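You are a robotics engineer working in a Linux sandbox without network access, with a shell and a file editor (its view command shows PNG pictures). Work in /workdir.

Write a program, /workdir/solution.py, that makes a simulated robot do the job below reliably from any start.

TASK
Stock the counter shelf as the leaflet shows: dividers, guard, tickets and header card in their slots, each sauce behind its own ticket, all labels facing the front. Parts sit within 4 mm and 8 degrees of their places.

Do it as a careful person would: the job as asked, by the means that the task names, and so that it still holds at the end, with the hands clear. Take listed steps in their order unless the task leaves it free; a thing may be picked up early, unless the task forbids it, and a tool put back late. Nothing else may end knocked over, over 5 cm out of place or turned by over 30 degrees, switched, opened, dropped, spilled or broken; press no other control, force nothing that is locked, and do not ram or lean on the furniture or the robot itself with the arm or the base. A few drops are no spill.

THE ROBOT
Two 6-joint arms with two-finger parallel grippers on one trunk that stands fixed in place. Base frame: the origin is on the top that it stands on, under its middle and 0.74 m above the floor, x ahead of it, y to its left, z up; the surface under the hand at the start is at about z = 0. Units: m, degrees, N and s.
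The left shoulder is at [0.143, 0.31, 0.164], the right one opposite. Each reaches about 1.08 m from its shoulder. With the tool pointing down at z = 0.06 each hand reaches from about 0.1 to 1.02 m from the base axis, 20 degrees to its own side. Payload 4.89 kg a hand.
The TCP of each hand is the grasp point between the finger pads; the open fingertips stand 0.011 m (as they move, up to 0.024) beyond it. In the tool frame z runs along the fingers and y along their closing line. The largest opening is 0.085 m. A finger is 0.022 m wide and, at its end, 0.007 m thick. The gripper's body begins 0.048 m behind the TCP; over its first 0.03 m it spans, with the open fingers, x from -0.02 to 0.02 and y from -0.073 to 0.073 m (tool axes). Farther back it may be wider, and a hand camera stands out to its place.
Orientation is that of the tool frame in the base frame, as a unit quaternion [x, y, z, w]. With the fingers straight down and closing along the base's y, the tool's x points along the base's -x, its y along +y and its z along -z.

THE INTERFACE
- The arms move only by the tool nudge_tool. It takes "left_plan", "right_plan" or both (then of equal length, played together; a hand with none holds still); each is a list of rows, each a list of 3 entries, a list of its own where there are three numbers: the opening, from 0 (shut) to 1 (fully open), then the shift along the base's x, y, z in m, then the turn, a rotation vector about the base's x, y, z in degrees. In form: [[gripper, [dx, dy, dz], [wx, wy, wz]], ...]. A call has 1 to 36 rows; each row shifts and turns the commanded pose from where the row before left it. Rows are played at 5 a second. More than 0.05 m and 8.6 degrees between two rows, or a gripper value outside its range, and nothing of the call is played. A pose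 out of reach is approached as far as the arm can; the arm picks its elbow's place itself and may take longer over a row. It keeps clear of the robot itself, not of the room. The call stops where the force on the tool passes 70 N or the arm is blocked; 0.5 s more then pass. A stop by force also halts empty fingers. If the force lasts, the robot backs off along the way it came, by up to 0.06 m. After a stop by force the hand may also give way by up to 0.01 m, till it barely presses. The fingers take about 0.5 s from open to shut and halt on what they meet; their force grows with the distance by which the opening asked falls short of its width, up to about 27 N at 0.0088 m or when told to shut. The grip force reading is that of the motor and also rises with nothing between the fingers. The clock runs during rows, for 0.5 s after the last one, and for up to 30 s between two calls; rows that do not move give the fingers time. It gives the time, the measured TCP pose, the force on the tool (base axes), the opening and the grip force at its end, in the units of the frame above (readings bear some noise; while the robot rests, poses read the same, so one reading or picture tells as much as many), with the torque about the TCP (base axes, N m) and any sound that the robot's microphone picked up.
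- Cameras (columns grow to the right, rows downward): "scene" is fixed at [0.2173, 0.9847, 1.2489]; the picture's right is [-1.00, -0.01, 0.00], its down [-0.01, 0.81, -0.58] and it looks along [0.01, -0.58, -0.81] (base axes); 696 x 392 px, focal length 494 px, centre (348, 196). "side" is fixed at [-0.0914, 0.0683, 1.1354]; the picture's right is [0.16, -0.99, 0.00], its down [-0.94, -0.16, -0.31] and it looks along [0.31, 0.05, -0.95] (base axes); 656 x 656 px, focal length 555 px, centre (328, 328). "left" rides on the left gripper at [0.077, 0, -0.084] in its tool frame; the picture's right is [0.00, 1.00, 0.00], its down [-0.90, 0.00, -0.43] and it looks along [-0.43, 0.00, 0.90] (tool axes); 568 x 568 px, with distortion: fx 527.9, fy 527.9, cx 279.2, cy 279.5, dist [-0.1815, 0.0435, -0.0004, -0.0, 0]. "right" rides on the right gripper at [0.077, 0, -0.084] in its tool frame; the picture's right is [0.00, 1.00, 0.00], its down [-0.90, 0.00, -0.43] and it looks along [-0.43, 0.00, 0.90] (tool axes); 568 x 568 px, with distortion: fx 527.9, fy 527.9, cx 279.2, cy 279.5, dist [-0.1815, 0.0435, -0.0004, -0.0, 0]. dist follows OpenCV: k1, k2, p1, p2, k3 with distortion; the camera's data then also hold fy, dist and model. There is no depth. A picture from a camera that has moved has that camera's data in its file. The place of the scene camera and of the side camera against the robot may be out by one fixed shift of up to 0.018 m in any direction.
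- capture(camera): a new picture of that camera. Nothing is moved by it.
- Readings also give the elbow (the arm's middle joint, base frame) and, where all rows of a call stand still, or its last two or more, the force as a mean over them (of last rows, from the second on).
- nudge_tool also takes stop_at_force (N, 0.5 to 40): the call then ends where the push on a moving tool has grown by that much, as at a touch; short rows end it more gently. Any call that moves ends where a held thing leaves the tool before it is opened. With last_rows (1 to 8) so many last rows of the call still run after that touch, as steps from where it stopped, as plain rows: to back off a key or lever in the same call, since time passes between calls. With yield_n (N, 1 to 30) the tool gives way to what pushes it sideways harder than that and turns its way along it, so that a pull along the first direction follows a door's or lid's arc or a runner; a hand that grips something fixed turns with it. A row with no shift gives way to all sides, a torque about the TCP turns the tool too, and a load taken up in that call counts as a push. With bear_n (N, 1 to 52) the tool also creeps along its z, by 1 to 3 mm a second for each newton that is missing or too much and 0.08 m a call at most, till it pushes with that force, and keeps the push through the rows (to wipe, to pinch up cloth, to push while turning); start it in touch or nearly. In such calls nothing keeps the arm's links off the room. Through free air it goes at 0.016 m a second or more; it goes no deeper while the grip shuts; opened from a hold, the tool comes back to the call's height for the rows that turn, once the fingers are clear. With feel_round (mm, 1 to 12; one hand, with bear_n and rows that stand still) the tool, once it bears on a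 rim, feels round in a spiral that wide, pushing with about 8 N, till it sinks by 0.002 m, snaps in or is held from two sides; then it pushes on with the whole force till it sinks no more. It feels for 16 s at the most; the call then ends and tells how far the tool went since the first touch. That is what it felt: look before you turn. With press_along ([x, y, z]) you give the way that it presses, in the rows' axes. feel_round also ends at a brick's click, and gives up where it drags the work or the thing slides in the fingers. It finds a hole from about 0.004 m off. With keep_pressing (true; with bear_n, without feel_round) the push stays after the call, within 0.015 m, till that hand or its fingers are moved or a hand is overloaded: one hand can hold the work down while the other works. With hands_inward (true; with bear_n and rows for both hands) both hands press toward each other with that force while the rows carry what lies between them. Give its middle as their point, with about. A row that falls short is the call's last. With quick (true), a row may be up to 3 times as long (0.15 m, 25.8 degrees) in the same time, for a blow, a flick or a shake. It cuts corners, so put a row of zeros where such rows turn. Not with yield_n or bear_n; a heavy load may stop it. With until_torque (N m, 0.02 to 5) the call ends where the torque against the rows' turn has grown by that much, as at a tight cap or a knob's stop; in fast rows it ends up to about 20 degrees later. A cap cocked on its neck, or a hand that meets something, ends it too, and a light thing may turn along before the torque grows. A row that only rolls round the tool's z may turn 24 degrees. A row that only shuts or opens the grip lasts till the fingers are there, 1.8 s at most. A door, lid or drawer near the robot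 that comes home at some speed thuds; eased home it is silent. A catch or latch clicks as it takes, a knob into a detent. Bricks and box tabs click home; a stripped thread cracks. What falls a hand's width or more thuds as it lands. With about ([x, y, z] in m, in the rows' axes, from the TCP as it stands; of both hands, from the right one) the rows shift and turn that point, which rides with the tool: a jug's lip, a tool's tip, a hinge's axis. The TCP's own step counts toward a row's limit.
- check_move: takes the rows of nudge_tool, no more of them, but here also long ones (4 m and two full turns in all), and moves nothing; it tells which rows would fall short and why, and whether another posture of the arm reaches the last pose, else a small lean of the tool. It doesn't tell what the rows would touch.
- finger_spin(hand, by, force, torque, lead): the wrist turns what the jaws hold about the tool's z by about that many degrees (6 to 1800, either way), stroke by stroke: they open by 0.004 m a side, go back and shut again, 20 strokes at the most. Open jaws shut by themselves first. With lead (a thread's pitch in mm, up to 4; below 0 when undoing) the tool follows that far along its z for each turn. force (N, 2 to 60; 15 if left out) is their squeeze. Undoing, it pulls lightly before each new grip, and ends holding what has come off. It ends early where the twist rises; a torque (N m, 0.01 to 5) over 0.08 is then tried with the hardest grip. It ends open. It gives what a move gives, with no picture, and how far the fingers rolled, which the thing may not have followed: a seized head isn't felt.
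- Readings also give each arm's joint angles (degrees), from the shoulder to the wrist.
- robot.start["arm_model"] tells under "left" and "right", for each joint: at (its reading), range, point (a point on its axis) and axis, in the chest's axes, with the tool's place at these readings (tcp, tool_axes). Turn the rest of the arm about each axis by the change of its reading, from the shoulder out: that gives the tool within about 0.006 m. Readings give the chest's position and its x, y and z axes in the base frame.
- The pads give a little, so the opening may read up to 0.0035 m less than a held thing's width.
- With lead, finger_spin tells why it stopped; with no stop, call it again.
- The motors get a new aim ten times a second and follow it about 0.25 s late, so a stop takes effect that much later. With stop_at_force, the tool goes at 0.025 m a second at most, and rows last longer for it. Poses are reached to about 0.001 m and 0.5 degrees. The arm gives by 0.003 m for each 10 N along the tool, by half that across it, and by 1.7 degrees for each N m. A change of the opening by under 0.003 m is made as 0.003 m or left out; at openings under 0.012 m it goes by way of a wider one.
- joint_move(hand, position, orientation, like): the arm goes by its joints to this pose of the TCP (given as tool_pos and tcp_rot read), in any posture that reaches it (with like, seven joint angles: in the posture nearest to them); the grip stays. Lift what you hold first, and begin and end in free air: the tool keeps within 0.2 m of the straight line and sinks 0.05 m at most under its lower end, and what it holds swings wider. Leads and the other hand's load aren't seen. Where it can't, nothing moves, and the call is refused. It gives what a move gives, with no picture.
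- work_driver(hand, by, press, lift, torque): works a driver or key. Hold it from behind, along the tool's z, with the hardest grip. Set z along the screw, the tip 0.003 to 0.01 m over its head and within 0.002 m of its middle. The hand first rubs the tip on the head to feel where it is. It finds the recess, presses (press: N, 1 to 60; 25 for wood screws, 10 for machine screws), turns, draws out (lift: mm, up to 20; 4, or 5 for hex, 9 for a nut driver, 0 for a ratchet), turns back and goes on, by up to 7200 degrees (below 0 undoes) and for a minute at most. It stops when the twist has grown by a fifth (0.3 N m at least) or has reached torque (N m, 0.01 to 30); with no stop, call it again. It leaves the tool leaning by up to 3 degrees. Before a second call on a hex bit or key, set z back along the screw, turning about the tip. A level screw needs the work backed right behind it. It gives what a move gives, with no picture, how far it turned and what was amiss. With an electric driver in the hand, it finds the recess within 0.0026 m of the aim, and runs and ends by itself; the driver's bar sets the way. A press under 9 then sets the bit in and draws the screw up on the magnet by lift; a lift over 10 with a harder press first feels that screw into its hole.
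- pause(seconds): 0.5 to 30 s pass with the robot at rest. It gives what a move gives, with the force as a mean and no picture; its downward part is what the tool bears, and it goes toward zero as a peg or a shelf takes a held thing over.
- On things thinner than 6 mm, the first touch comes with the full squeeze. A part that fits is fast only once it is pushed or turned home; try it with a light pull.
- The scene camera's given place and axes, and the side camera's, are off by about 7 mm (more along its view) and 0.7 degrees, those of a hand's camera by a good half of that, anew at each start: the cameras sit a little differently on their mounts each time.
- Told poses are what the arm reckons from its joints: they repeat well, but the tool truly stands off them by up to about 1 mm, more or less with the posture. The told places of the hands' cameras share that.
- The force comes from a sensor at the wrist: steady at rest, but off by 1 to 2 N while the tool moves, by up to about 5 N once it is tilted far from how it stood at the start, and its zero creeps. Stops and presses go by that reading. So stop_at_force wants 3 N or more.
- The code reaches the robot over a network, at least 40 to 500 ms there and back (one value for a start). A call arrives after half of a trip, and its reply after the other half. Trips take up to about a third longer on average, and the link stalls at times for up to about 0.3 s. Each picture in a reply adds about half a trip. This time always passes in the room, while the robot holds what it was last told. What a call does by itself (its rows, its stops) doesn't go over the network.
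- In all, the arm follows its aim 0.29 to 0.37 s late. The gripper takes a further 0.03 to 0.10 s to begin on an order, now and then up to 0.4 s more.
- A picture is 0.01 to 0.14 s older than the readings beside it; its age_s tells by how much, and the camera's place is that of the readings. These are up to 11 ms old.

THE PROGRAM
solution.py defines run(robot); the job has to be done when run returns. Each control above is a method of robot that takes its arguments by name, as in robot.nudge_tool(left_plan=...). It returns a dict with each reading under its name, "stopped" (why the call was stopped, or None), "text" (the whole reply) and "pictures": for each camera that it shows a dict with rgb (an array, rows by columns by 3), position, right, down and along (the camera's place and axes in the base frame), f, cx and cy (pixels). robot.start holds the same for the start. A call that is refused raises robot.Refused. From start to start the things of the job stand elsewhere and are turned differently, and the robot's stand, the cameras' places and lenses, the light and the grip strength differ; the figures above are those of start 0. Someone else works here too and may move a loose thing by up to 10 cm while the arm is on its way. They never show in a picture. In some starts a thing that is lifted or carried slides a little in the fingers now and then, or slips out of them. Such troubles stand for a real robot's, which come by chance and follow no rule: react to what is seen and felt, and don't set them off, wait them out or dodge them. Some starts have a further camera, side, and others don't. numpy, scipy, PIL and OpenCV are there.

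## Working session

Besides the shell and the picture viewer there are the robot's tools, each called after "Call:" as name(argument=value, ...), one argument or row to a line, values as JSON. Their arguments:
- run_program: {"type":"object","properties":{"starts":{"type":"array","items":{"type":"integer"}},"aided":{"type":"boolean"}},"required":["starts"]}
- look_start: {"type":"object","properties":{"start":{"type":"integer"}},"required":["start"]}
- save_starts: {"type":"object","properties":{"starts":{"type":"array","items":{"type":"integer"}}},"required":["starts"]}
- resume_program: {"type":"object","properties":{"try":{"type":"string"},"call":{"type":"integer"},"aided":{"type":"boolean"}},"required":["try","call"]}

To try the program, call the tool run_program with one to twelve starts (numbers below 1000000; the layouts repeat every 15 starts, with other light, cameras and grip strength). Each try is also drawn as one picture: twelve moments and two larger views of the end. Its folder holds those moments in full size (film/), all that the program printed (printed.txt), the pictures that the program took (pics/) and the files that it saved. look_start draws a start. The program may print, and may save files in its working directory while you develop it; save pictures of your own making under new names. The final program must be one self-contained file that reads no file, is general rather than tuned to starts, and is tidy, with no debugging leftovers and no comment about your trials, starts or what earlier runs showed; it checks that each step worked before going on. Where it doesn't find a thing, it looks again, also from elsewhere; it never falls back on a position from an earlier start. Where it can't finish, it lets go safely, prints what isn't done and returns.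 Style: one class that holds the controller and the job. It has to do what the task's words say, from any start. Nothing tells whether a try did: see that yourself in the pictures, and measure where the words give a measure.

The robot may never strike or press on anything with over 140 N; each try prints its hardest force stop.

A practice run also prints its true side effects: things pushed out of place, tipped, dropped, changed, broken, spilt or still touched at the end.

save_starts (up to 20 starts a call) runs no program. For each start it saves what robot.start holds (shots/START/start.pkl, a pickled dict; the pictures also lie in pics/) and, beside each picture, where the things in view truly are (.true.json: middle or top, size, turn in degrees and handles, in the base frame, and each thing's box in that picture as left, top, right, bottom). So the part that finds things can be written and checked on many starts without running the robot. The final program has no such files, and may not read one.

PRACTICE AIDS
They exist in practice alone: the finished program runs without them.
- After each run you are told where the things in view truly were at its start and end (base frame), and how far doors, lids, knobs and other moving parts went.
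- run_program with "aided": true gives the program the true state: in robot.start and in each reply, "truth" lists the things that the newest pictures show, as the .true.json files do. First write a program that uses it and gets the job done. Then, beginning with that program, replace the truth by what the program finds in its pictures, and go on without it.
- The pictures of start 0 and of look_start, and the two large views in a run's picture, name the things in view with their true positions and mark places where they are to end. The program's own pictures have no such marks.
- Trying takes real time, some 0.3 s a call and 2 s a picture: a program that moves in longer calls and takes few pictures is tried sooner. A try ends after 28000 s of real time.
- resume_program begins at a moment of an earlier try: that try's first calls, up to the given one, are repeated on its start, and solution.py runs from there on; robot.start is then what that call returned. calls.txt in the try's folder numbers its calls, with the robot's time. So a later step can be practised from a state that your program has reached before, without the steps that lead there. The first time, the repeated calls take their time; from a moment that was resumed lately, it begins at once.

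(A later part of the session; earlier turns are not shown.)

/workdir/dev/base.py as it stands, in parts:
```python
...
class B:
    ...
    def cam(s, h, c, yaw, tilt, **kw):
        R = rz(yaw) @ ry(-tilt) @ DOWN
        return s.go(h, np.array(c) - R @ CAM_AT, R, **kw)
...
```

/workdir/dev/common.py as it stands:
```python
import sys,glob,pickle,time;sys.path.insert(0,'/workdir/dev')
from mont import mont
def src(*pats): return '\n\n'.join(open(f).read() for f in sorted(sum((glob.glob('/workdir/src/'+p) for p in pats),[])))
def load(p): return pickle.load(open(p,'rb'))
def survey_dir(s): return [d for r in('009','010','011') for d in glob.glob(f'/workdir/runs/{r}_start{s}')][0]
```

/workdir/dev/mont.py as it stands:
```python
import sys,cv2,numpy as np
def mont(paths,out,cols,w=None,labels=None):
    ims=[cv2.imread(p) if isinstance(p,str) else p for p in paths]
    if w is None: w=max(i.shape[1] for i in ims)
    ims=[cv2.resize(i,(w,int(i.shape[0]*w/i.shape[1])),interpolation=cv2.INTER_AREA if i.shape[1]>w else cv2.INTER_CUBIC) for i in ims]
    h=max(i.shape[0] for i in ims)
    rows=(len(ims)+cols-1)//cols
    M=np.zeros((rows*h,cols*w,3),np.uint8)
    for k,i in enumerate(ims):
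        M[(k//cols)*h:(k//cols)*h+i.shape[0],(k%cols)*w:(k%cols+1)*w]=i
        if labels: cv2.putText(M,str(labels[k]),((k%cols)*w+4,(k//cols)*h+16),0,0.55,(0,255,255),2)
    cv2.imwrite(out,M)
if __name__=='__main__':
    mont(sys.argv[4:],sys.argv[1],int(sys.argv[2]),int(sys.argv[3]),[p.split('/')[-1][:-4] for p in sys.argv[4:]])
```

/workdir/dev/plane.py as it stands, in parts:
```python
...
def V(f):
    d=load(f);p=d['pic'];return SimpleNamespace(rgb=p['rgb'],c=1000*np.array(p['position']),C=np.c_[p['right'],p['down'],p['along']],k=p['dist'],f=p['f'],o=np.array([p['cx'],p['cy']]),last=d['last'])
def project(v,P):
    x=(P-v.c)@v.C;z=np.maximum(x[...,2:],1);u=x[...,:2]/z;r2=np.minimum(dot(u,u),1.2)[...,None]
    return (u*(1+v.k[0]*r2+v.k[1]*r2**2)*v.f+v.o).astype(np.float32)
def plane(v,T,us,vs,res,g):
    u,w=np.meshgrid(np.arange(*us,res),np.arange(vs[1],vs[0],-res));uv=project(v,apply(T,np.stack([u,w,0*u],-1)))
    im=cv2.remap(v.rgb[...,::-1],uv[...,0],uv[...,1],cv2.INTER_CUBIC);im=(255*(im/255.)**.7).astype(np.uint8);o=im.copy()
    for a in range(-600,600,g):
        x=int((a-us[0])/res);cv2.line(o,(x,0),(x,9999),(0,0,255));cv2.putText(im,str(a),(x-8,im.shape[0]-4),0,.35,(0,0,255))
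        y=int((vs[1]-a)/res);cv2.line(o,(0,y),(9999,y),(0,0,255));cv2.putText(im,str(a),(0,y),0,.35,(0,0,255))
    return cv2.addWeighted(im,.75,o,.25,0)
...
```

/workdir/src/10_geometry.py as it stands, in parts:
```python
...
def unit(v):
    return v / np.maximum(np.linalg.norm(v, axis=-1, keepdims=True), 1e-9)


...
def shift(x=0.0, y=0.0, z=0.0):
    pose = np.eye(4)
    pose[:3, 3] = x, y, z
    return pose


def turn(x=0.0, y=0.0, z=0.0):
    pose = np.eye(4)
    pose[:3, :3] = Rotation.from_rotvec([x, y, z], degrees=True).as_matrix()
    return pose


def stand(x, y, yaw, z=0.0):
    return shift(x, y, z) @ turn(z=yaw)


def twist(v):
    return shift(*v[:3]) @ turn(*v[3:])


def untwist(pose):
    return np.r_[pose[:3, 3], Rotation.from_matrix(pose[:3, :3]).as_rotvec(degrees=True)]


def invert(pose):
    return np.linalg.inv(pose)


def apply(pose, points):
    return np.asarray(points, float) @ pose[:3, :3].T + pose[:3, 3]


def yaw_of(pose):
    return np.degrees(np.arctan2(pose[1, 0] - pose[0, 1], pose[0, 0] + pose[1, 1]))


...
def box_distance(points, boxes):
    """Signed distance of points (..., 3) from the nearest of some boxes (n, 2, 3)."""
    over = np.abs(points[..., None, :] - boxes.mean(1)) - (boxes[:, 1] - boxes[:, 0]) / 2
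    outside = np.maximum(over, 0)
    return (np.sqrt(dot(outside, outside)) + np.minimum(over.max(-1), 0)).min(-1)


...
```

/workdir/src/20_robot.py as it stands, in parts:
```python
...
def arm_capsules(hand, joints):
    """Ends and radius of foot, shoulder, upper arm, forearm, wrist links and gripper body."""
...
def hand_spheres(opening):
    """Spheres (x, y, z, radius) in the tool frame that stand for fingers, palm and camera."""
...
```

View /workdir/dev/m0.png

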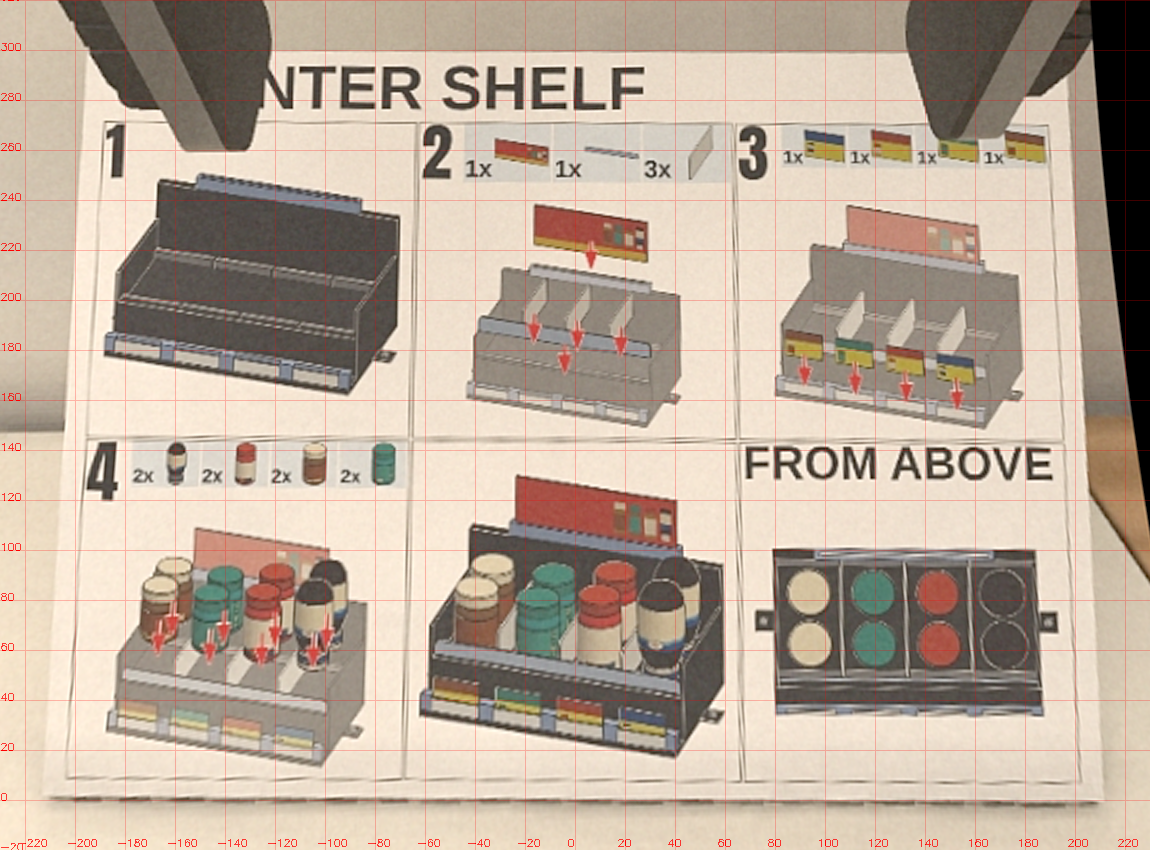

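```bash
cd /workdir; cat > /tmp/a.py <<'E'
import sys;sys.path.insert(0,'/workdir/dev')
from plane import *
from scipy.optimize import least_squares
v=V(D+'r4.pkl')
def T(x): return stand(554+x[0],-304+(x[3] if len(x)>3 else 0),-91.9+x[1],x[6] if len(x)>3 else 0)@turn(x=90-x[2])
T0=T([2.1,.3,23.7]);q=project(v,apply(T0,[[-212,1,0],[211,-1,0],[196,299,0],[-197,300,0]]))
def pr(P):
    x=(P-v.c)@v.C;u=x[...,:2]/x[...,2:];r2=dot(u,u)[...,None];return u*(1+v.k[0]*r2+v.k[1]*r2**2)*v.f+v.o
for z in(0,4):
    s=least_squares(lambda x:(pr(apply(T(np.r_[x,z]),[[-x[4]/2,0,0],[x[4]/2,0,0],[x[4]/2,x[5],0],[-x[4]/2,x[5],0]]))-q).ravel(),[0,0,28,0,420,297]);print(s.x,s.fun)
T1=T(np.r_[s.x,z]);P=apply(T0,[[79,100,0],[184,100,0],[186,34,0],[80,34,0],[93,83,0],[93,62,0],[171,83,0],[172,62,0],[-167,247,0],[-71,233,0],[-188,178,0],[-90,162,0],[-71,186,0],[-62,33,0],[40,17,0],[59,37,0],[59,93,0],[-24,129,0],[40,118,0],[-41,109,0],[-65,144,0],[65,144,0],[-196,144,0],[-68,8,0],[-64,270,0]])
c=apply(invert(T1),v.c);P=apply(invert(T1),P);print((c+(P-c)*(c[2]/(c[2]-P[:,2]))[:,None])[:,:2].round().astype(int).tolist())
E
python3 /tmp/a.py
```

```text
[  2.1   0.1  29.4   1.3 423.  303.7] [ 0.4 -0.2  0.4  0.2 -0.4  0.3 -0.4 -0.4]
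[ -0.4   0.1  29.4   1.3 418.8 300.6] [ 0.4 -0.2  0.4  0.2 -0.4  0.3 -0.4 -0.4]
[[81, 96], [187, 96], [187, 33], [81, 32], [95, 79], [95, 59], [174, 79], [174, 59], [-175, 244], [-74, 230], [-194, 173], [-92, 157], [-73, 181], [-61, 31], [41, 16], [60, 35], [61, 89], [-24, 124], [42, 113], [-41, 104], [-66, 139], [68, 139], [-200, 139], [-66, 7], [-67, 269]]
```

```bash
cd /workdir/src; cat > 30_things.py <<'E'
# ---------------------------------------------------------------- the things of the job
# Every thing has its origin in the middle of its foot. Plates, jars and the leaflet show their
# front toward their own -y; the shelf's x runs from its front to its back.

LANES = (114.0, 38.0, -38.0, -114.0)
SHELF = np.array(
    [box(-71.2, 66.3, -152, 152, 0, 50), box(-77.6, -71.2, -152, 152, 0, 60), box(66.3, 78.2, -156, 156, 0, 150.3),
     box(-107.2, -77.6, -156, 156, 0, 8), box(-101.3, -97.3, -156, 156, 8, 28),
     box(66.3, 70.4, -105.6, 105.6, 150.3, 166), box(74.3, 78.2, -105.6, 105.6, 150.3, 166)]
    + [box(x, x + 7.5, max(y - 36, -152) if y > -100 else -152, y + 36 if y < 100 else 152, 50, 60)
       for x in (-66.6, 58.7) for y in LANES]
    + [box(-107.2, -101.3, max(y - 8.6, -156), min(y + 8.6, 156), 8, 28) for y in (-152, -76, 0, 76, 152)]
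    + [part for s in (-1, 1) for part in (box(-77.6, 66.3, s * 152, s * 156, 0, 100.3),
                                          box(70.4, 74.3, s * 101.4, s * 105.6, 150.3, 166),
                                          box(-11, 11, s * 156, s * 178, 0, 3))])
HOLDERS = ([('divider', 45, y, 0, 40) for y in (99, 147, 195)] + [('guard', 0, 0, 0, 100), ('header', 0, 45, 0, 68)]
           + [('ticket', x, y, -90, 21) for y in (105, 183) for x in (-135, -73.5)])
RACK = np.array(
    [box(-153, 153, -22, 217, 0, 8)]
    + [box(x + s * 1.5, x + s * 5.5, y - half, y + half, 8, 18) if yaw else
       box(x - half, x + half, y + s * 2, y + s * 6, 8, 18) for _, x, y, yaw, half in HOLDERS for s in (-1, 1)])
TRAY = np.array([box(-122, 122, -122, 122, 0, 4)]
                + [part for s in (-1, 1) for part in (box(-122, 122, s * 119, s * 122, 4, 30),
                                                      box(s * 119, s * 122, -119, 119, 4, 30))])
LEAFLET = np.array([box(-210, 210, 0, 3, 3, 300)])
LEAFLET_LEAN = turn(x=-30)
LEAFLET_DRAWINGS = [[(81, 99), (187, 99), (187, 35), (81, 35), (81, 99)],
                    [(-61, 34), (41, 19), (60, 38), (61, 92)], [(-41, 107), (-24, 127), (42, 116)],
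                    [(-194, 176), (-92, 160), (-73, 184), (-74, 233), (-175, 247)]]
LEAFLET_LANES = [[(x, 0, z) for z in (62, 82)] for x in (95, 121.3, 147.7, 174)]
FIXTURES = {'shelf': SHELF, 'rack': RACK, 'tray': TRAY, 'leaflet': LEAFLET}

# Length, thickness, height and radius of the upper corners.
PLATES = {'divider': (131, 3, 48, 7), 'guard': (302, 3, 27, 7), 'header': (200, 3, 75, 0.1), 'ticket': (56, 1.6, 40, 0.1)}
# Outline as (height, radius) from the foot up, and the heights of the rings that show as edges.
SQUAT = [(0, 22), (4, 25.7), (54, 25.7), (61, 22.5), (64, 22.5), (64.1, 25), (79, 25), (80, 24)]
JARS = {'peanut': (SQUAT, (7, 48, 64.2, 79)), 'sesame': (SQUAT, (7, 48, 64.2, 79)),
        'hot pot': ([(0, 22), (4, 25.3), (69, 25.3), (76, 22), (80, 22), (80.1, 24.7), (95, 24.7), (96, 23.7)],
                    (7, 65, 80.2, 95)),
        'oyster': ([(0, 21.7), (23, 21.7), (25, 20.5), (50, 26.7), (100, 26.7), (107, 24.5), (116, 20), (118, 17.5)],
                   (10, 18, 100, 116.5))}
SAUCES = tuple(JARS)


def crease_samples(boxes):
    """Points and directions along those edges of a set of boxes that are real creases."""
    points, ways = [], []
    for (low, high), axis, a, b in product(boxes, range(3), (0, 1), (0, 1)):
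        count = int(np.clip((high - low)[axis] / 6, 2, 30))
        share = np.roll(np.c_[(np.arange(count) + 0.5) / count, np.full(count, a), np.full(count, b)], axis, 1)
        points.append(low + share * (high - low))
        ways.append(np.tile(np.eye(3)[axis], (count, 1)))
    points, ways = np.concatenate(points), np.concatenate(ways)
    filled = 0
    for a, b in product((-0.3, 0.3), repeat=2):
        probe = points + a * np.roll(ways, 1, 1) + b * np.roll(ways, 2, 1)
        filled = filled + ((box_distance(probe, boxes) < 0) | (probe[:, 2] < 0))
    crease = filled % 2 == 1
    points, first = np.unique(points[crease].round(2), axis=0, return_index=True)
    return points, ways[crease][first]


def stroke_samples(strokes):
    """Points and directions along lines drawn on the plane y = 0."""
    points, ways = [], []
    for stroke in strokes:
        corners = np.insert(np.array(stroke, float), 1, 0, 1)
        for a, b in zip(corners, corners[1:]):
            inner = np.linspace(a, b, int(np.linalg.norm(b - a) / 4) + 3)[1:-1]
            points.append(inner)
            ways.append(np.tile(unit(b - a), (len(inner), 1)))
    return np.concatenate(points), np.concatenate(ways)


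@lru_cache(maxsize=None)
def fixture_samples(kind):
    if kind == 'leaflet':
        return stroke_samples(LEAFLET_DRAWINGS + [[(-210, 3), (210, 3), (210, 300), (-210, 300), (-210, 3)]])
    return crease_samples(FIXTURES[kind])


@lru_cache(maxsize=None)
def plate_rim(kind):
    """Points round a plate's middle plane, and the outward directions there."""
    length, _, height, radius = PLATES[kind]
    corners = [(length / 2 - radius, height - radius, radius), (radius - length / 2, height - radius, radius),
               (0.1 - length / 2, 0.1, 0.1), (length / 2 - 0.1, 0.1, 0.1)]
    rim = []
    for quarter, (x, z, r) in enumerate(corners):
        for angle in np.radians(90 * quarter + np.linspace(0, 90, 7)):
            out = np.array([np.cos(angle), 0, np.sin(angle)])
            rim.append(np.r_[np.array([x, 0, z]) + r * out, out, r > 1])
        x, z, r = corners[(quarter + 1) % 4]
        start, end = rim[-1][:3], np.array([x, 0, z]) + r * out
        count = int(np.clip(np.linalg.norm(end - start) / 2.5, 10, 24))
        rim += [np.r_[point, out, 1] for point in np.linspace(start, end, count + 2)[1:-1]]
    rim = np.array(rim)
    return rim[:, :3], rim[:, 3:6], rim[:, 6] > 0


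def plate_samples(kind, eye):
    half = PLATES[kind][1] / 2
    rim, out, smooth = plate_rim(kind)
    along = np.cross([0, 1, 0], out)
    facing = dot(eye - rim, out) > 0
    points, ways = [], []
    for side in (-half, half):
        shown = smooth & (facing | (eye[1] * np.sign(side) > half))
        points.append(rim[shown] + [0, side, 0])
        ways.append(along[shown])
    for end in rim[facing != np.roll(facing, 1)]:
        points.append(end + np.outer([-0.4, -0.2, 0, 0.2, 0.4], [0, half, 0]))
        ways.append(np.tile([0.0, 1.0, 0.0], (5, 1)))
    return np.concatenate(points), np.concatenate(ways)


def jar_samples(kind, eye):
    outline, rings = JARS[kind]
    heights, radii = np.transpose(outline)
    angle = np.radians(np.arange(0, 360, 7.5))
    out = np.c_[np.cos(angle), np.sin(angle), 0 * angle]
    points, ways = [], []
    for height in rings:
        ring = np.interp(height, heights, radii) * out + height * UP
        facing = dot(unit(eye - ring), out) > 0.1
        top = height == rings[-1] and eye[2] > height
        points.append(ring[facing | top])
        ways.append(np.cross(UP, out)[facing | top])
    for (z0, r0), (z1, r1) in zip(outline, outline[1:]):
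        slope = (r1 - r0) / (z1 - z0)
        for z in np.arange(z0 + 2, z1 - 1, 3.0):
            radius = r0 + slope * (z - z0)
            cosine = (radius + slope * (eye[2] - z)) / max(np.hypot(*eye[:2]), 1e-6)
            if abs(cosine) < 0.9:
                angle = np.arctan2(eye[1], eye[0]) + np.array([-1, 1]) * np.arccos(cosine)
                side = np.c_[np.cos(angle), np.sin(angle), 0 * angle]
                points.append(radius * side + z * UP)
                ways.append(unit(slope * side + UP))
    return np.concatenate(points), np.concatenate(ways)


def edge_samples(kind, eye):
    """Points and directions of a thing's edges, as far as they face an eye given in its own frame."""
    if kind in PLATES:
        return plate_samples(kind, eye)
    if kind in JARS:
        return jar_samples(kind, eye)
    points, ways = fixture_samples(kind)
    shown = ~hides(kind, points, eye)
    return points[shown], ways[shown]


def size_of(kind):
    """Length, thickness and height of a plate or jar."""
    if kind in PLATES:
        return np.array(PLATES[kind][:3], float)
    height, radius = np.max(JARS[kind][0], axis=0)
    return np.array([2 * radius, 2 * radius, height])


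def boxes_of(kind):
    if kind in FIXTURES:
        return FIXTURES[kind]
    length, thickness, height = size_of(kind)
    return box(-length / 2, length / 2, -thickness / 2, thickness / 2, 0, height)[None]


def hides(kind, points, eye, grow=-0.2):
    """Which of the points the thing hides from the eye; all in the thing's frame."""
    way = eye - points
    way = np.where(np.abs(way) < 1e-9, 1e-9, way)
    boxes = boxes_of(kind)
    a = (boxes[:, 0] - grow - points[:, None]) / way[:, None]
    b = (boxes[:, 1] + grow - points[:, None]) / way[:, None]
    enter, leave = np.maximum(np.minimum(a, b).max(2), 0), np.minimum(np.maximum(a, b).min(2), 1)
    if kind in JARS:
        flat, level = points[:, :2], way[:, :2]
        nearest = np.clip(-dot(flat, level) / dot(level, level), enter[:, 0], leave[:, 0])
        return (leave > enter)[:, 0] & (np.linalg.norm(flat + nearest[:, None] * level, axis=1) < boxes[0, 1, 0] + grow)
    return (leave > enter).any(1)


def distance_to(thing, points):
    """Signed distance of points in the base frame from a thing."""
    local = apply(invert(thing.pose), points)
    if thing.kind in JARS:
        local = np.stack([np.hypot(local[..., 0], local[..., 1]), 0 * local[..., 0], local[..., 2]], -1)
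    return box_distance(local, boxes_of(thing.kind))


def new_thing(kind, pose):
    return SimpleNamespace(kind=kind, pose=pose, name=kind, place=None, done=False)
E
cat > 40_vision.py <<'E'
# ---------------------------------------------------------------- finding things in pictures

PLAN_STEP = 2.5
PLAN_X = np.arange(-100, 750, PLAN_STEP)
PLAN_Y = np.arange(-850, 850, PLAN_STEP)
PROFILE_STEP = 0.5


def eye_of(view):
    return view.camera @ twist(view.mount)


def to_pixels(view, local):
    """Pixels of points in the camera's frame; points that it can't see land far outside."""
    flat = local[..., :2] / np.maximum(local[..., 2:], 1.0)
    square = np.minimum(dot(flat, flat), 1.3)[..., None]
    pixels = flat * (1 + view.lens[0] * square + view.lens[1] * square ** 2) * view.focal + view.centre
    return np.clip(np.where(local[..., 2:] > 1, pixels, -1e4), -1e4, 1e4)


def project(view, points):
    return to_pixels(view, apply(invert(eye_of(view)), points))


def pick(image, pixels, mode=cv2.INTER_LINEAR):
    """The image's values at pixels (..., 2); zero outside."""
    flat = pixels.reshape(-1, 2).astype(np.float32)
    padded = np.pad(flat, ((0, -len(flat) % 512 + 512), (0, 0))).reshape(-1, 512, 2)
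    values = cv2.remap(image, padded, None, mode).reshape(-1, *image.shape[2:])
    return values[:len(flat)].reshape(pixels.shape[:-1] + image.shape[2:])


def open_pixels(view, spheres):
    """Mask of the pixels that the robot, given as spheres in the base frame, leaves open."""
    mask = np.zeros(view.rgb.shape[:2], np.uint8)
    mask[3:-3, 3:-3] = 1
    local = apply(invert(eye_of(view)), spheres[:, :3])
    rim = np.stack([np.cos(np.arange(14) * np.pi / 7), np.sin(np.arange(14) * np.pi / 7)], -1)
    for centre, radius in zip(local, spheres[:, 3]):
        if centre[2] > 1.2 * radius + 10:
            across = unit(np.cross(centre, [0.0, 1.0, 0.0]))
            outline = centre + radius * rim @ np.array([across, unit(np.cross(centre, across))])
            cv2.fillConvexPoly(mask, to_pixels(view, outline).astype(np.int32), 0)
    return mask


def in_sight(view, points, others, grow=-0.2):
    """Which points of the base frame the view shows, with other things in the way."""
    shown = pick(view.open, project(view, points), cv2.INTER_NEAREST) > 0
    eye = eye_of(view)[:3, 3]
    for other in others:
        back = invert(other.pose)
        shown[shown] = ~hides(other.kind, apply(back, points[shown]), apply(back, eye), grow)
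    return shown


def edge_evidence(view, thing, others, reach, pivot):
    """Edge strength across each visible edge sample of a thing, and how the samples move in
    the picture with a twist of the thing about its pivot and with one of the camera."""
    seen = invert(eye_of(view)) @ thing.pose
    points, ways = edge_samples(thing.kind, invert(seen)[:3, 3])
    shown = in_sight(view, apply(thing.pose, points), [o for o in others if o is not thing])
    points, ways = points[shown], ways[shown] @ seen[:3, :3].T
    local = apply(seen, points)
    pixels = to_pixels(view, local)
    slopes = np.stack([(to_pixels(view, local + 0.01 * axis) - pixels) / 0.01 for axis in np.eye(3)], -1)
    along = unit(np.einsum('nij,nj->ni', slopes, ways))
    across = along[:, ::-1] * [-1, 1]
    pull = np.einsum('ni,nij->nj', across, slopes)
    own = pull @ seen[:3, :3]
    offsets = np.arange(-reach - 2, reach + 2.01, PROFILE_STEP)
    track = pixels[:, None] + offsets[:, None] * across[:, None]
    colour = sum(pick(view.smooth, track + s * along[:, None]) for s in (-1.2, 0, 1.2)) / 3
    change = np.linalg.norm(colour[:, 2:] - colour[:, :-2], axis=2) * pick(view.open, track[:, 1:-1], cv2.INTER_NEAREST)
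    level = cv2.blur(colour.mean(2)[:, 1:-1], (21, 1)) + 25 if len(points) else change
    return SimpleNamespace(
        view=view, thing=thing, offsets=offsets[1:-1], change=change, strength=change / (change + 0.09 * level),
        by_thing=np.c_[own, np.radians(np.cross(points - pivot, own))],
        by_mount=-np.c_[pull, np.radians(np.cross(local, pull))])


def vote(evidence, spread):
    """The twist, of about this spread, that lays most edge samples on edges."""
    moves = np.concatenate([e.by_thing for e in evidence])
    strength = np.concatenate([e.strength for e in evidence]).astype(np.float32)
    if len(moves) < 5:
        return np.zeros(6)
    few = np.arange(0, len(moves), len(moves) // 700 + 1)
    moves, strength = moves[few], strength[few]
    random = np.random.default_rng(0)
    trials = random.normal(size=(2500, 6))
    for blur, scatter in ((3.0, 0.25), (2.0, 0.12), (1.2, 0.05), (0.8, 0.02), (0.6, 0.0)):
        ridge = cv2.GaussianBlur(strength, (0, 1), blur / PROFILE_STEP) - 0.7 * cv2.GaussianBlur(strength, (0, 1), 12)
        index = np.rint(((trials * spread) @ moves.T - evidence[0].offsets[0]) / PROFILE_STEP).astype(int)
        inside = (index >= 0) & (index < strength.shape[1])
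        score = (ridge[np.arange(len(moves)), index * inside] * inside).mean(1) - 0.001 * dot(trials, trials)
        best = trials[np.argsort(-score)[:60]]
        trials = np.r_[best, np.repeat(best, 15, 0) + scatter * random.normal(size=(900, 6))]
    return best[0] * spread


def nearest_edges(evidence, expected, width):
    """Offset and weight of the likeliest edge for each sample."""
    change = evidence.change
    left, middle, right = change[:, :-2], change[:, 1:-1], change[:, 2:]
    peak = (middle >= left) & (middle > right)
    offsets = evidence.offsets[1:-1] + PROFILE_STEP * peak * (right - left) / np.maximum(4 * middle - 2 * (left + right), 1e-6)
    strength = evidence.strength[:, 1:-1] * peak
    best = (strength * np.exp(-0.5 * ((offsets - expected[:, None]) / width) ** 2)).argmax(1)
    rows = np.arange(len(best))
    return offsets[rows, best], np.clip(2.5 * strength[rows, best] - 0.4, 0, 1)


def fit(views, things, others, spread, reach=0, pivot=(0, 0, 0), calibrate=False):
    """Move things until their edges lie on those of the views. Each may twist by about spread
    round its pivot, and is first sought within reach pixels; calibrate frees the cameras' mounts.
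    Gives, for each thing, the number of edge samples in sight and the share of them that match."""
    spread, pivot = np.maximum(np.array(spread, float), 1e-4), np.array(pivot, float)
    mounts = list({id(v.mount): v.mount for v in views}.values()) if calibrate else []
    starts = [thing.pose @ shift(*pivot) for thing in things]
    sigma = np.concatenate([spread] * len(things) + [[3, 3, 3, 0.4, 0.4, 0.4]] * len(mounts))
    for width in ([0] if reach else []) + [2.0, 1.3, 1.0] + [1.0] * 2 * calibrate:
        blocks, result = [], []
        for k, thing in enumerate(things):
            evidence = [edge_evidence(v, thing, others, reach if width == 0 else 5, pivot) for v in views]
            guess = vote(evidence, spread) if width == 0 and not calibrate else np.zeros(6)
            count = matched = 0
            for e in evidence:
                if width == 0 and calibrate:
                    guess = vote([e], np.hypot(spread, [3, 3, 3, 0.2, 0.2, 0.4]))
                offsets, weight = nearest_edges(e, e.by_thing @ guess, width or 1.5)
                rows = np.zeros((len(offsets), len(sigma)))
                rows[:, 6 * k:6 * k + 6] = e.by_thing
                for m, mount in enumerate(mounts, len(things)):
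                    rows[:, 6 * m:6 * m + 6] = e.by_mount * (e.view.mount is mount)
                blocks.append((rows, offsets, weight, offsets - e.by_thing @ guess))
                count, matched = count + len(offsets), matched + (weight * (np.abs(offsets) < 1.2)).sum()
            result.append((count, matched / max(count, 1)))
        rows, offsets, weight, error = (np.concatenate(part) for part in zip(*blocks))
        state = np.concatenate([untwist(invert(s) @ t.pose @ shift(*pivot)) for s, t in zip(starts, things)] + mounts)
        for _ in range(8):
            trust = 0.5 * weight / (1 + (error / (0.5 * (width or 3))) ** 2) ** 2
            step = np.linalg.solve(rows.T @ (rows * trust[:, None]) + np.diag(sigma ** -2),
                                   rows.T @ (trust * offsets) - state / sigma ** 2)
            error = offsets - rows @ step
        for k, thing in enumerate(things):
            thing.pose = thing.pose @ shift(*pivot) @ twist(step[6 * k:6 * k + 6]) @ shift(*-pivot)
        for m, mount in enumerate(mounts, len(things)):
            mount += step[6 * m:6 * m + 6]
    return result


def plan_layer(views, height):
    """Mean colour and edge direction (as a doubled angle) that the views give for a level plane."""
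    x, y = np.meshgrid(PLAN_X, PLAN_Y, indexing='ij')
    points = np.stack([x, y, np.full_like(x, height)], -1)
    total = np.zeros(x.shape + (6,), np.float32)
    for view in views:
        pixels = project(view, points).astype(np.float32)
        away = eye_of(view)[:3, 3] - points
        shown = cv2.erode(cv2.remap(view.open, pixels, None, cv2.INTER_NEAREST), np.ones((5, 5), np.uint8))
        weight = shown * (away[..., 2] ** 2 / dot(away, away)) ** 2
        colour = np.log(cv2.remap(view.smooth, pixels, None, cv2.INTER_LINEAR) / view.white + 0.05)
        dx, dy = cv2.Sobel(colour, -1, 0, 1) / 8, cv2.Sobel(colour, -1, 1, 0) / 8
        scale = dot(dx, dx) + dot(dy, dy) + 0.012
        total += np.dstack([colour, (dot(dy, dy) - dot(dx, dx)) / scale, -2 * dot(dx, dy) / scale,
                            np.ones_like(x)]) * weight[..., None]
    return total[..., :3] / (total[..., 5:] + 1e-6), total[..., 3:5] / (total[..., 5:] + 0.1)


def level_edges(parts):
    """The nearly level edges that show from above, of (kind, pose) parts, grouped by height."""
    eye = np.array([0, 0, 3000.0])
    samples = []
    for kind, pose in parts:
        points, ways = edge_samples(kind, apply(invert(pose), eye))
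        points, ways = apply(pose, points), ways @ pose[:3, :3].T
        samples.append(np.c_[points, np.arctan2(ways[:, 1], ways[:, 0])][np.abs(ways[:, 2]) < 0.55])
    samples = np.concatenate(samples)
    level = np.rint(samples[:, 2] / 14)
    return [samples[level == k] for k in np.unique(level) if (level == k).sum() > 0.03 * len(samples)]


def plan_scores(views, parts, yaws):
    """For each yaw, how well the level edges of the parts fit at each point of the plan."""
    groups = level_edges(parts)
    every = sum(map(len, groups)) // 220 + 1
    pad = 130
    scores = np.zeros((len(yaws), len(PLAN_X), len(PLAN_Y)), np.float32)
    for group in groups:
        field = cv2.GaussianBlur(plan_layer(views, np.median(group[:, 2]))[1], (0, 0), 0.7)
        field = np.pad(np.moveaxis(field, 2, 0), ((0, 0), (pad, pad), (pad, pad)))
        for score, yaw in zip(scores, yaws):
            cells = np.rint(apply(turn(z=yaw), group[::every, :3]) / PLAN_STEP).astype(int) + pad
            for (i, j, _), angle in zip(cells, 2 * (group[::every, 3] + np.radians(yaw))):
                for channel, weight in zip(field, (np.cos(angle), np.sin(angle))):
                    cv2.scaleAdd(channel[i:i + len(PLAN_X), j:j + len(PLAN_Y)], float(weight), score, score)
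    return scores / sum(len(group[::every]) for group in groups)


def plan_peaks(scores, yaws, count, apart):
    """The best few (score, pose) of a plan, at least so far apart."""
    best, peaks = scores.max(0), []
    for _ in range(count):
        i, j = np.unravel_index(best.argmax(), best.shape)
        peaks.append((float(best[i, j]), stand(PLAN_X[i], PLAN_Y[j], yaws[scores[:, i, j].argmax()])))
        cv2.circle(best, (int(j), int(i)), int(apart / PLAN_STEP), -1.0, -1)
    return peaks


def sauce_likeness(kind, colour):
    """How well colours (logarithms, against white) suit the top of a sauce, from 0 to 1."""
    red, blue, light = colour[..., 0] - colour[..., 1], colour[..., 2] - colour[..., 1], colour.mean(-1)
    limits = {'peanut': [(light + 0.65) / 0.25, (0.2 - np.abs(red)) / 0.08],
              'sesame': [(-red - 0.1) / 0.15],
              'hot pot': [(red - 0.2) / 0.15, (red + 1.3 * blue) / 0.2, (light + 1.9) / 0.3],
              'oyster': [(-1.0 - light) / 0.3, (red + 0.15) / 0.1]}[kind]
    return np.clip(np.min(limits, axis=0), 0, 1)


def jar_peaks(views, kind, count):
    """The likeliest (score, pose) for the top of an upright jar of a kind, were it on the table."""
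    height, radius = (101, 26) if kind == 'oyster' else (size_of(kind)[2], 25)
    colour, field = plan_layer(views, height + 3)
    x, y = np.mgrid[-14:15, -14:15] * PLAN_STEP
    ring = np.exp(-0.5 * ((np.hypot(x, y) - radius) / 2.5) ** 2)
    disc = 1.0 * (np.hypot(x, y) < radius - 6)
    angle = 2 * np.arctan2(y, x) + np.pi
    edge = sum(cv2.filter2D(field[..., k], -1, ring * wave(angle) / ring.sum()) for k, wave in enumerate((np.cos, np.sin)))
    inside = cv2.filter2D(sauce_likeness(kind, colour), -1, disc / disc.sum())
    return plan_peaks((edge * inside ** 2)[None], [0.0], count, 45)
E
cd ..; cat >> dev/common.py <<'E'
def setup(g,*pats):
    exec(src(*pats),g); g['np'].set_printoptions(precision=2,suppress=True,linewidth=170)
    exec(open('/workdir/dev/devview.py').read(),g)
E
cat > dev/devview.py <<'E'
def tool_of(L,h):
    T=np.eye(4);T[:3,:3]=Rotation.from_quat(L[h+'_tcp_rot']).as_matrix();T[:3,3]=1000*np.array(L[h+'_tool_pos']);return T
def old_view(f,hand,mounts):
    d=load(f);p=d['pic'];L=d['last'];cam=np.eye(4);cam[:3]=np.c_[p['right'],p['down'],p['along'],1000*np.array(p['position'])]
    v=SimpleNamespace(rgb=p['rgb'],camera=cam,mount=mounts[hand],lens=p['dist'],focal=p['f'],centre=np.array([p['cx'],p['cy']]),hand=hand,truth=d['truth'],last=L)
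    v.smooth=cv2.GaussianBlur(v.rgb.astype(np.float32),(0,0),0.7);S=[]
    for h in HANDS:
        for a,b,r in arm_capsules(h,np.delete(L[h+'_joint angles'],2))[:(5 if h==hand else 8)]: S+=[np.r_[c,.85*r] for c in np.linspace(a,b,int(np.linalg.norm(b-a)/25)+1)]
        H=hand_spheres(round(1000*L[h+'_opening']));H=H[H[:,0]<40] if h==hand else H
        S+=list(np.c_[apply(tool_of(L,h),H[:,:3]),H[:,3]+2.5])
    v.open=open_pixels(v,np.array(S));v.white=np.percentile(v.smooth[v.open>0].mean(1),85)
    return v
def overlay(v,things,sc=1.5,mask=True):
    im=(255*(v.rgb[...,::-1]/255.)**.75).astype(np.uint8)
    if mask: im[v.open==0,1]=np.minimum(im[v.open==0,1].astype(int)+50,255)
    im=cv2.resize(im,None,fx=sc,fy=sc,interpolation=cv2.INTER_CUBIC)
    for t in things:
        P,W=edge_samples(t.kind,apply(invert(t.pose),eye_of(v)[:3,3]));P=apply(t.pose,P)
        for q in project(v,P[in_sight(v,P,[o for o in things if o is not t])]): cv2.circle(im,tuple(np.rint(((q+.5)*sc-.5)*8).astype(int)),6,(0,0,255) if t.kind not in('hot pot','header') else (255,255,0),-1,cv2.LINE_AA,3)
    return im[::-1,::-1].copy()
def xyw(T): return np.r_[T[:3,3],yaw_of(T)].round(1)
E
cat > /tmp/a.py <<'E'
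import sys;sys.path.insert(0,'/workdir/dev')
from common import *
setup(globals(),'[0-4]*.py')
for s in map(int,sys.argv[1:]):
    t0=time.time();M={h:np.zeros(6) for h in HANDS};V=[old_view(f,'left' if f[-6]=='l' else 'right',M) for f in sorted(glob.glob(survey_dir(s)+'/s??.pkl'))]
    o=f'{s}: '
    for nm,parts,yaws in(('shelf',[('shelf',np.eye(4))],np.arange(-20,21,2.)),('rack',[('rack',np.eye(4))]+[(k,stand(x,y,w,8)) for k,x,y,w,_ in HOLDERS],np.arange(-44,45,2.)),('tray',[('tray',np.eye(4))],np.arange(-44,45,2.)),('leaf',[('leaflet',LEAFLET_LEAN)],np.arange(-120,-59,2.))):
        P=plan_peaks(plan_scores(V,parts,yaws),yaws,2,60);o+=f'{nm} {xyw(P[0][1])[[0,1,3]]} {P[0][0]:.2f}/{P[1][0]:.2f} '
    print(o)
    tr=V[0].truth;o='    '
    for k in SAUCES:
        P=jar_peaks(V,k,3);T=np.array([t['centre'][:2] for t in tr if k in t['name'] and 'small' in t['name']])*1000
        o+=k+' '+' '.join(f'{a:.2f}({np.linalg.norm(T-p[:2,3],axis=1).min():.0f})' for a,p in P)+' | '
    print(o,round(time.time()-t0),flush=True)
E
export OMP_NUM_THREADS=1; python3 /tmp/a.py 0 1 2 3 4 5 6 7 > /tmp/o1 & python3 /tmp/a.py 8 9 10 11 12 13 14 > /tmp/o2; wait; cat /tmp/o1 /tmp/o2
```

```text
0: shelf [287.5 120.    0. ] 0.48/0.30 rack [ 235. -305.    8.] 0.43/0.24 tray [317.5 472.5 -28. ] 0.51/0.34 leaf [187.5 170.  -92. ] 0.35/0.30 
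    peanut 0.69(5) 0.66(3) 0.23(651) | sesame 0.70(3) 0.69(3) 0.03(672) | hot pot 0.61(5) 0.58(3) 0.10(116) | oyster 0.55(1) 0.21(654) 0.17(74) |  20
1: shelf [340.  20.   0.] 0.47/0.31 rack [ 362.5 -437.5   18. ] 0.46/0.27 tray [405.  372.5  20. ] 0.45/0.29 leaf [235.  70. -92.] 0.35/0.31 
    peanut 0.70(2) 0.62(2) 0.19(331) | sesame 0.66(1) 0.65(2) 0.02(804) | hot pot 0.55(2) 0.52(2) 0.07(503) | oyster 0.58(79) 0.56(2) 0.13(591) |  16
2: shelf [287.5 122.5   0. ] 0.47/0.32 rack [ 205. -315.    0.] 0.44/0.25 tray [347.5 457.5 -26. ] 0.49/0.31 leaf [185.  172.5 -92. ] 0.33/0.33 
    peanut 0.66(6) 0.64(4) 0.23(634) | sesame 0.65(5) 0.62(5) 0.02(1136) | hot pot 0.50(3) 0.48(2) 0.07(408) | oyster 0.57(5) 0.22(77) 0.13(358) |  19
3: shelf [340.   67.5   0. ] 0.43/0.29 rack [ 322.5 -367.5  -16. ] 0.44/0.25 tray [420. 420.  12.] 0.40/0.27 leaf [232.5 110.  -92. ] 0.36/0.33 
    peanut 0.55(8) 0.47(8) 0.18(475) | sesame 0.61(8) 0.49(7) 0.06(683) | hot pot 0.49(6) 0.49(7) 0.08(523) | oyster 0.45(73) 0.45(7) 0.14(615) |  19
4: shelf [285.   67.5   0. ] 0.46/0.29 rack [ 262.5 -337.5  -10. ] 0.51/0.28 tray [345. 445.   4.] 0.33/0.30 leaf [202.5 122.5 -90. ] 0.36/0.32 
    peanut 0.55(7) 0.22(10) 0.22(504) | sesame 0.61(8) 0.56(8) 0.05(686) | hot pot 0.47(8) 0.32(5) 0.07(106) | oyster 0.45(5) 0.45(80) 0.28(684) |  17
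5: shelf [337.5 -25.    0. ] 0.47/0.29 rack [ 357.5 -485.    20. ] 0.48/0.28 tray [310.  272.5  -8. ] 0.44/0.30 leaf [227.5  42.5 -90. ] 0.38/0.33 
    peanut 0.72(5) 0.64(4) 0.16(565) | sesame 0.66(6) 0.66(5) 0.02(665) | hot pot 0.61(5) 0.58(4) 0.09(106) | oyster 0.60(5) 0.48(82) 0.07(436) |  19
6: shelf [337.5 -27.5   0. ] 0.48/0.31 rack [ 295.  -462.5    4. ] 0.48/0.28 tray [305.  332.5  14. ] 0.51/0.32 leaf [232.5  30.  -90. ] 0.34/0.34 
    peanut 0.71(4) 0.61(4) 0.18(584) | sesame 0.65(2) 0.61(3) 0.05(754) | hot pot 0.60(5) 0.54(2) 0.08(475) | oyster 0.57(3) 0.56(78) 0.14(651) |  18
7: shelf [ 332.5 -125.     0. ] 0.42/0.26 rack [ 317.5 -560.   -14. ] 0.41/0.23 tray [247.5 222.5   4. ] 0.52/0.29 leaf [235. -70. -92.] 0.33/0.29 
    peanut 0.50(5) 0.47(7) 0.21(260) | sesame 0.53(7) 0.48(6) 0.02(741) | hot pot 0.39(7) 0.39(8) 0.18(485) | oyster 0.36(75) 0.34(6) 0.12(482) |  16
8: shelf [337.5 -27.5   0. ] 0.49/0.32 rack [ 317.5 -482.5   -4. ] 0.47/0.27 tray [300.  332.5   2. ] 0.55/0.28 leaf [235.   22.5 -94. ] 0.32/0.29 
    peanut 0.79(2) 0.64(3) 0.16(364) | sesame 0.70(3) 0.67(4) 0.03(876) | hot pot 0.65(1) 0.61(2) 0.09(465) | oyster 0.60(4) 0.59(76) 0.14(800) |  21
9: shelf [340. -30.   0.] 0.46/0.29 rack [ 307.5 -482.5   -4. ] 0.47/0.27 tray [307.5 297.5   8. ] 0.49/0.26 leaf [232.5  15.  -90. ] 0.33/0.31 
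    peanut 0.67(4) 0.59(5) 0.21(342) | sesame 0.58(5) 0.57(4) 0.04(672) | hot pot 0.52(3) 0.45(5) 0.08(540) | oyster 0.51(6) 0.48(75) 0.21(451) |  18
10: shelf [ 342.5 -132.5    0. ] 0.49/0.33 rack [ 305.  -552.5  -14. ] 0.37/0.24 tray [230. 175.   2.] 0.54/0.28 leaf [232.5 -85.  -90. ] 0.37/0.32 
    peanut 0.74(5) 0.64(4) 0.18(284) | sesame 0.63(4) 0.61(4) 0.07(890) | hot pot 0.60(5) 0.57(3) 0.17(546) | oyster 0.46(4) 0.28(87) 0.19(545) |  18
11: shelf [337.5  17.5   0. ] 0.50/0.28 rack [ 347.5 -412.5    0. ] 0.45/0.27 tray [332.5 337.5   6. ] 0.55/0.30 leaf [212.5 232.5 -84. ] 0.37/0.35 
    peanut 0.76(5) 0.62(5) 0.19(496) | sesame 0.68(5) 0.67(7) 0.03(738) | hot pot 0.66(3) 0.61(2) 0.08(519) | oyster 0.61(79) 0.60(2) 0.10(202) |  22
12: shelf [342.5 -30.    0. ] 0.46/0.30 rack [ 322.5 -492.5  -16. ] 0.43/0.27 tray [327.5 322.5 -20. ] 0.50/0.27 leaf [242.5  25.  -94. ] 0.35/0.31 
    peanut 0.62(2) 0.60(5) 0.15(414) | sesame 0.58(1) 0.51(2) 0.04(728) | hot pot 0.48(1) 0.46(5) 0.09(446) | oyster 0.49(5) 0.43(76) 0.13(199) |  21
13: shelf [ 337.5 -122.5    0. ] 0.42/0.29 rack [ 317.5 -545.     4. ] 0.43/0.25 tray [242.5 175.   12. ] 0.42/0.27 leaf [225.  -67.5 -90. ] 0.34/0.31 
    peanut 0.71(7) 0.52(8) 0.19(186) | sesame 0.55(6) 0.52(7) 0.02(1014) | hot pot 0.55(5) 0.45(6) 0.17(523) | oyster 0.49(8) 0.42(81) 0.21(708) |  20
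14: shelf [342.5  70.    0. ] 0.46/0.29 rack [ 382.5 -390.    26. ] 0.46/0.27 tray [440. 370. -24.] 0.44/0.29 leaf [235. 130. -90.] 0.40/0.35 
    peanut 0.62(4) 0.53(5) 0.16(609) | sesame 0.55(3) 0.54(5) 0.03(608) | hot pot 0.52(3) 0.45(2) 0.08(499) | oyster 0.54(5) 0.49(82) 0.13(571) |  16
```

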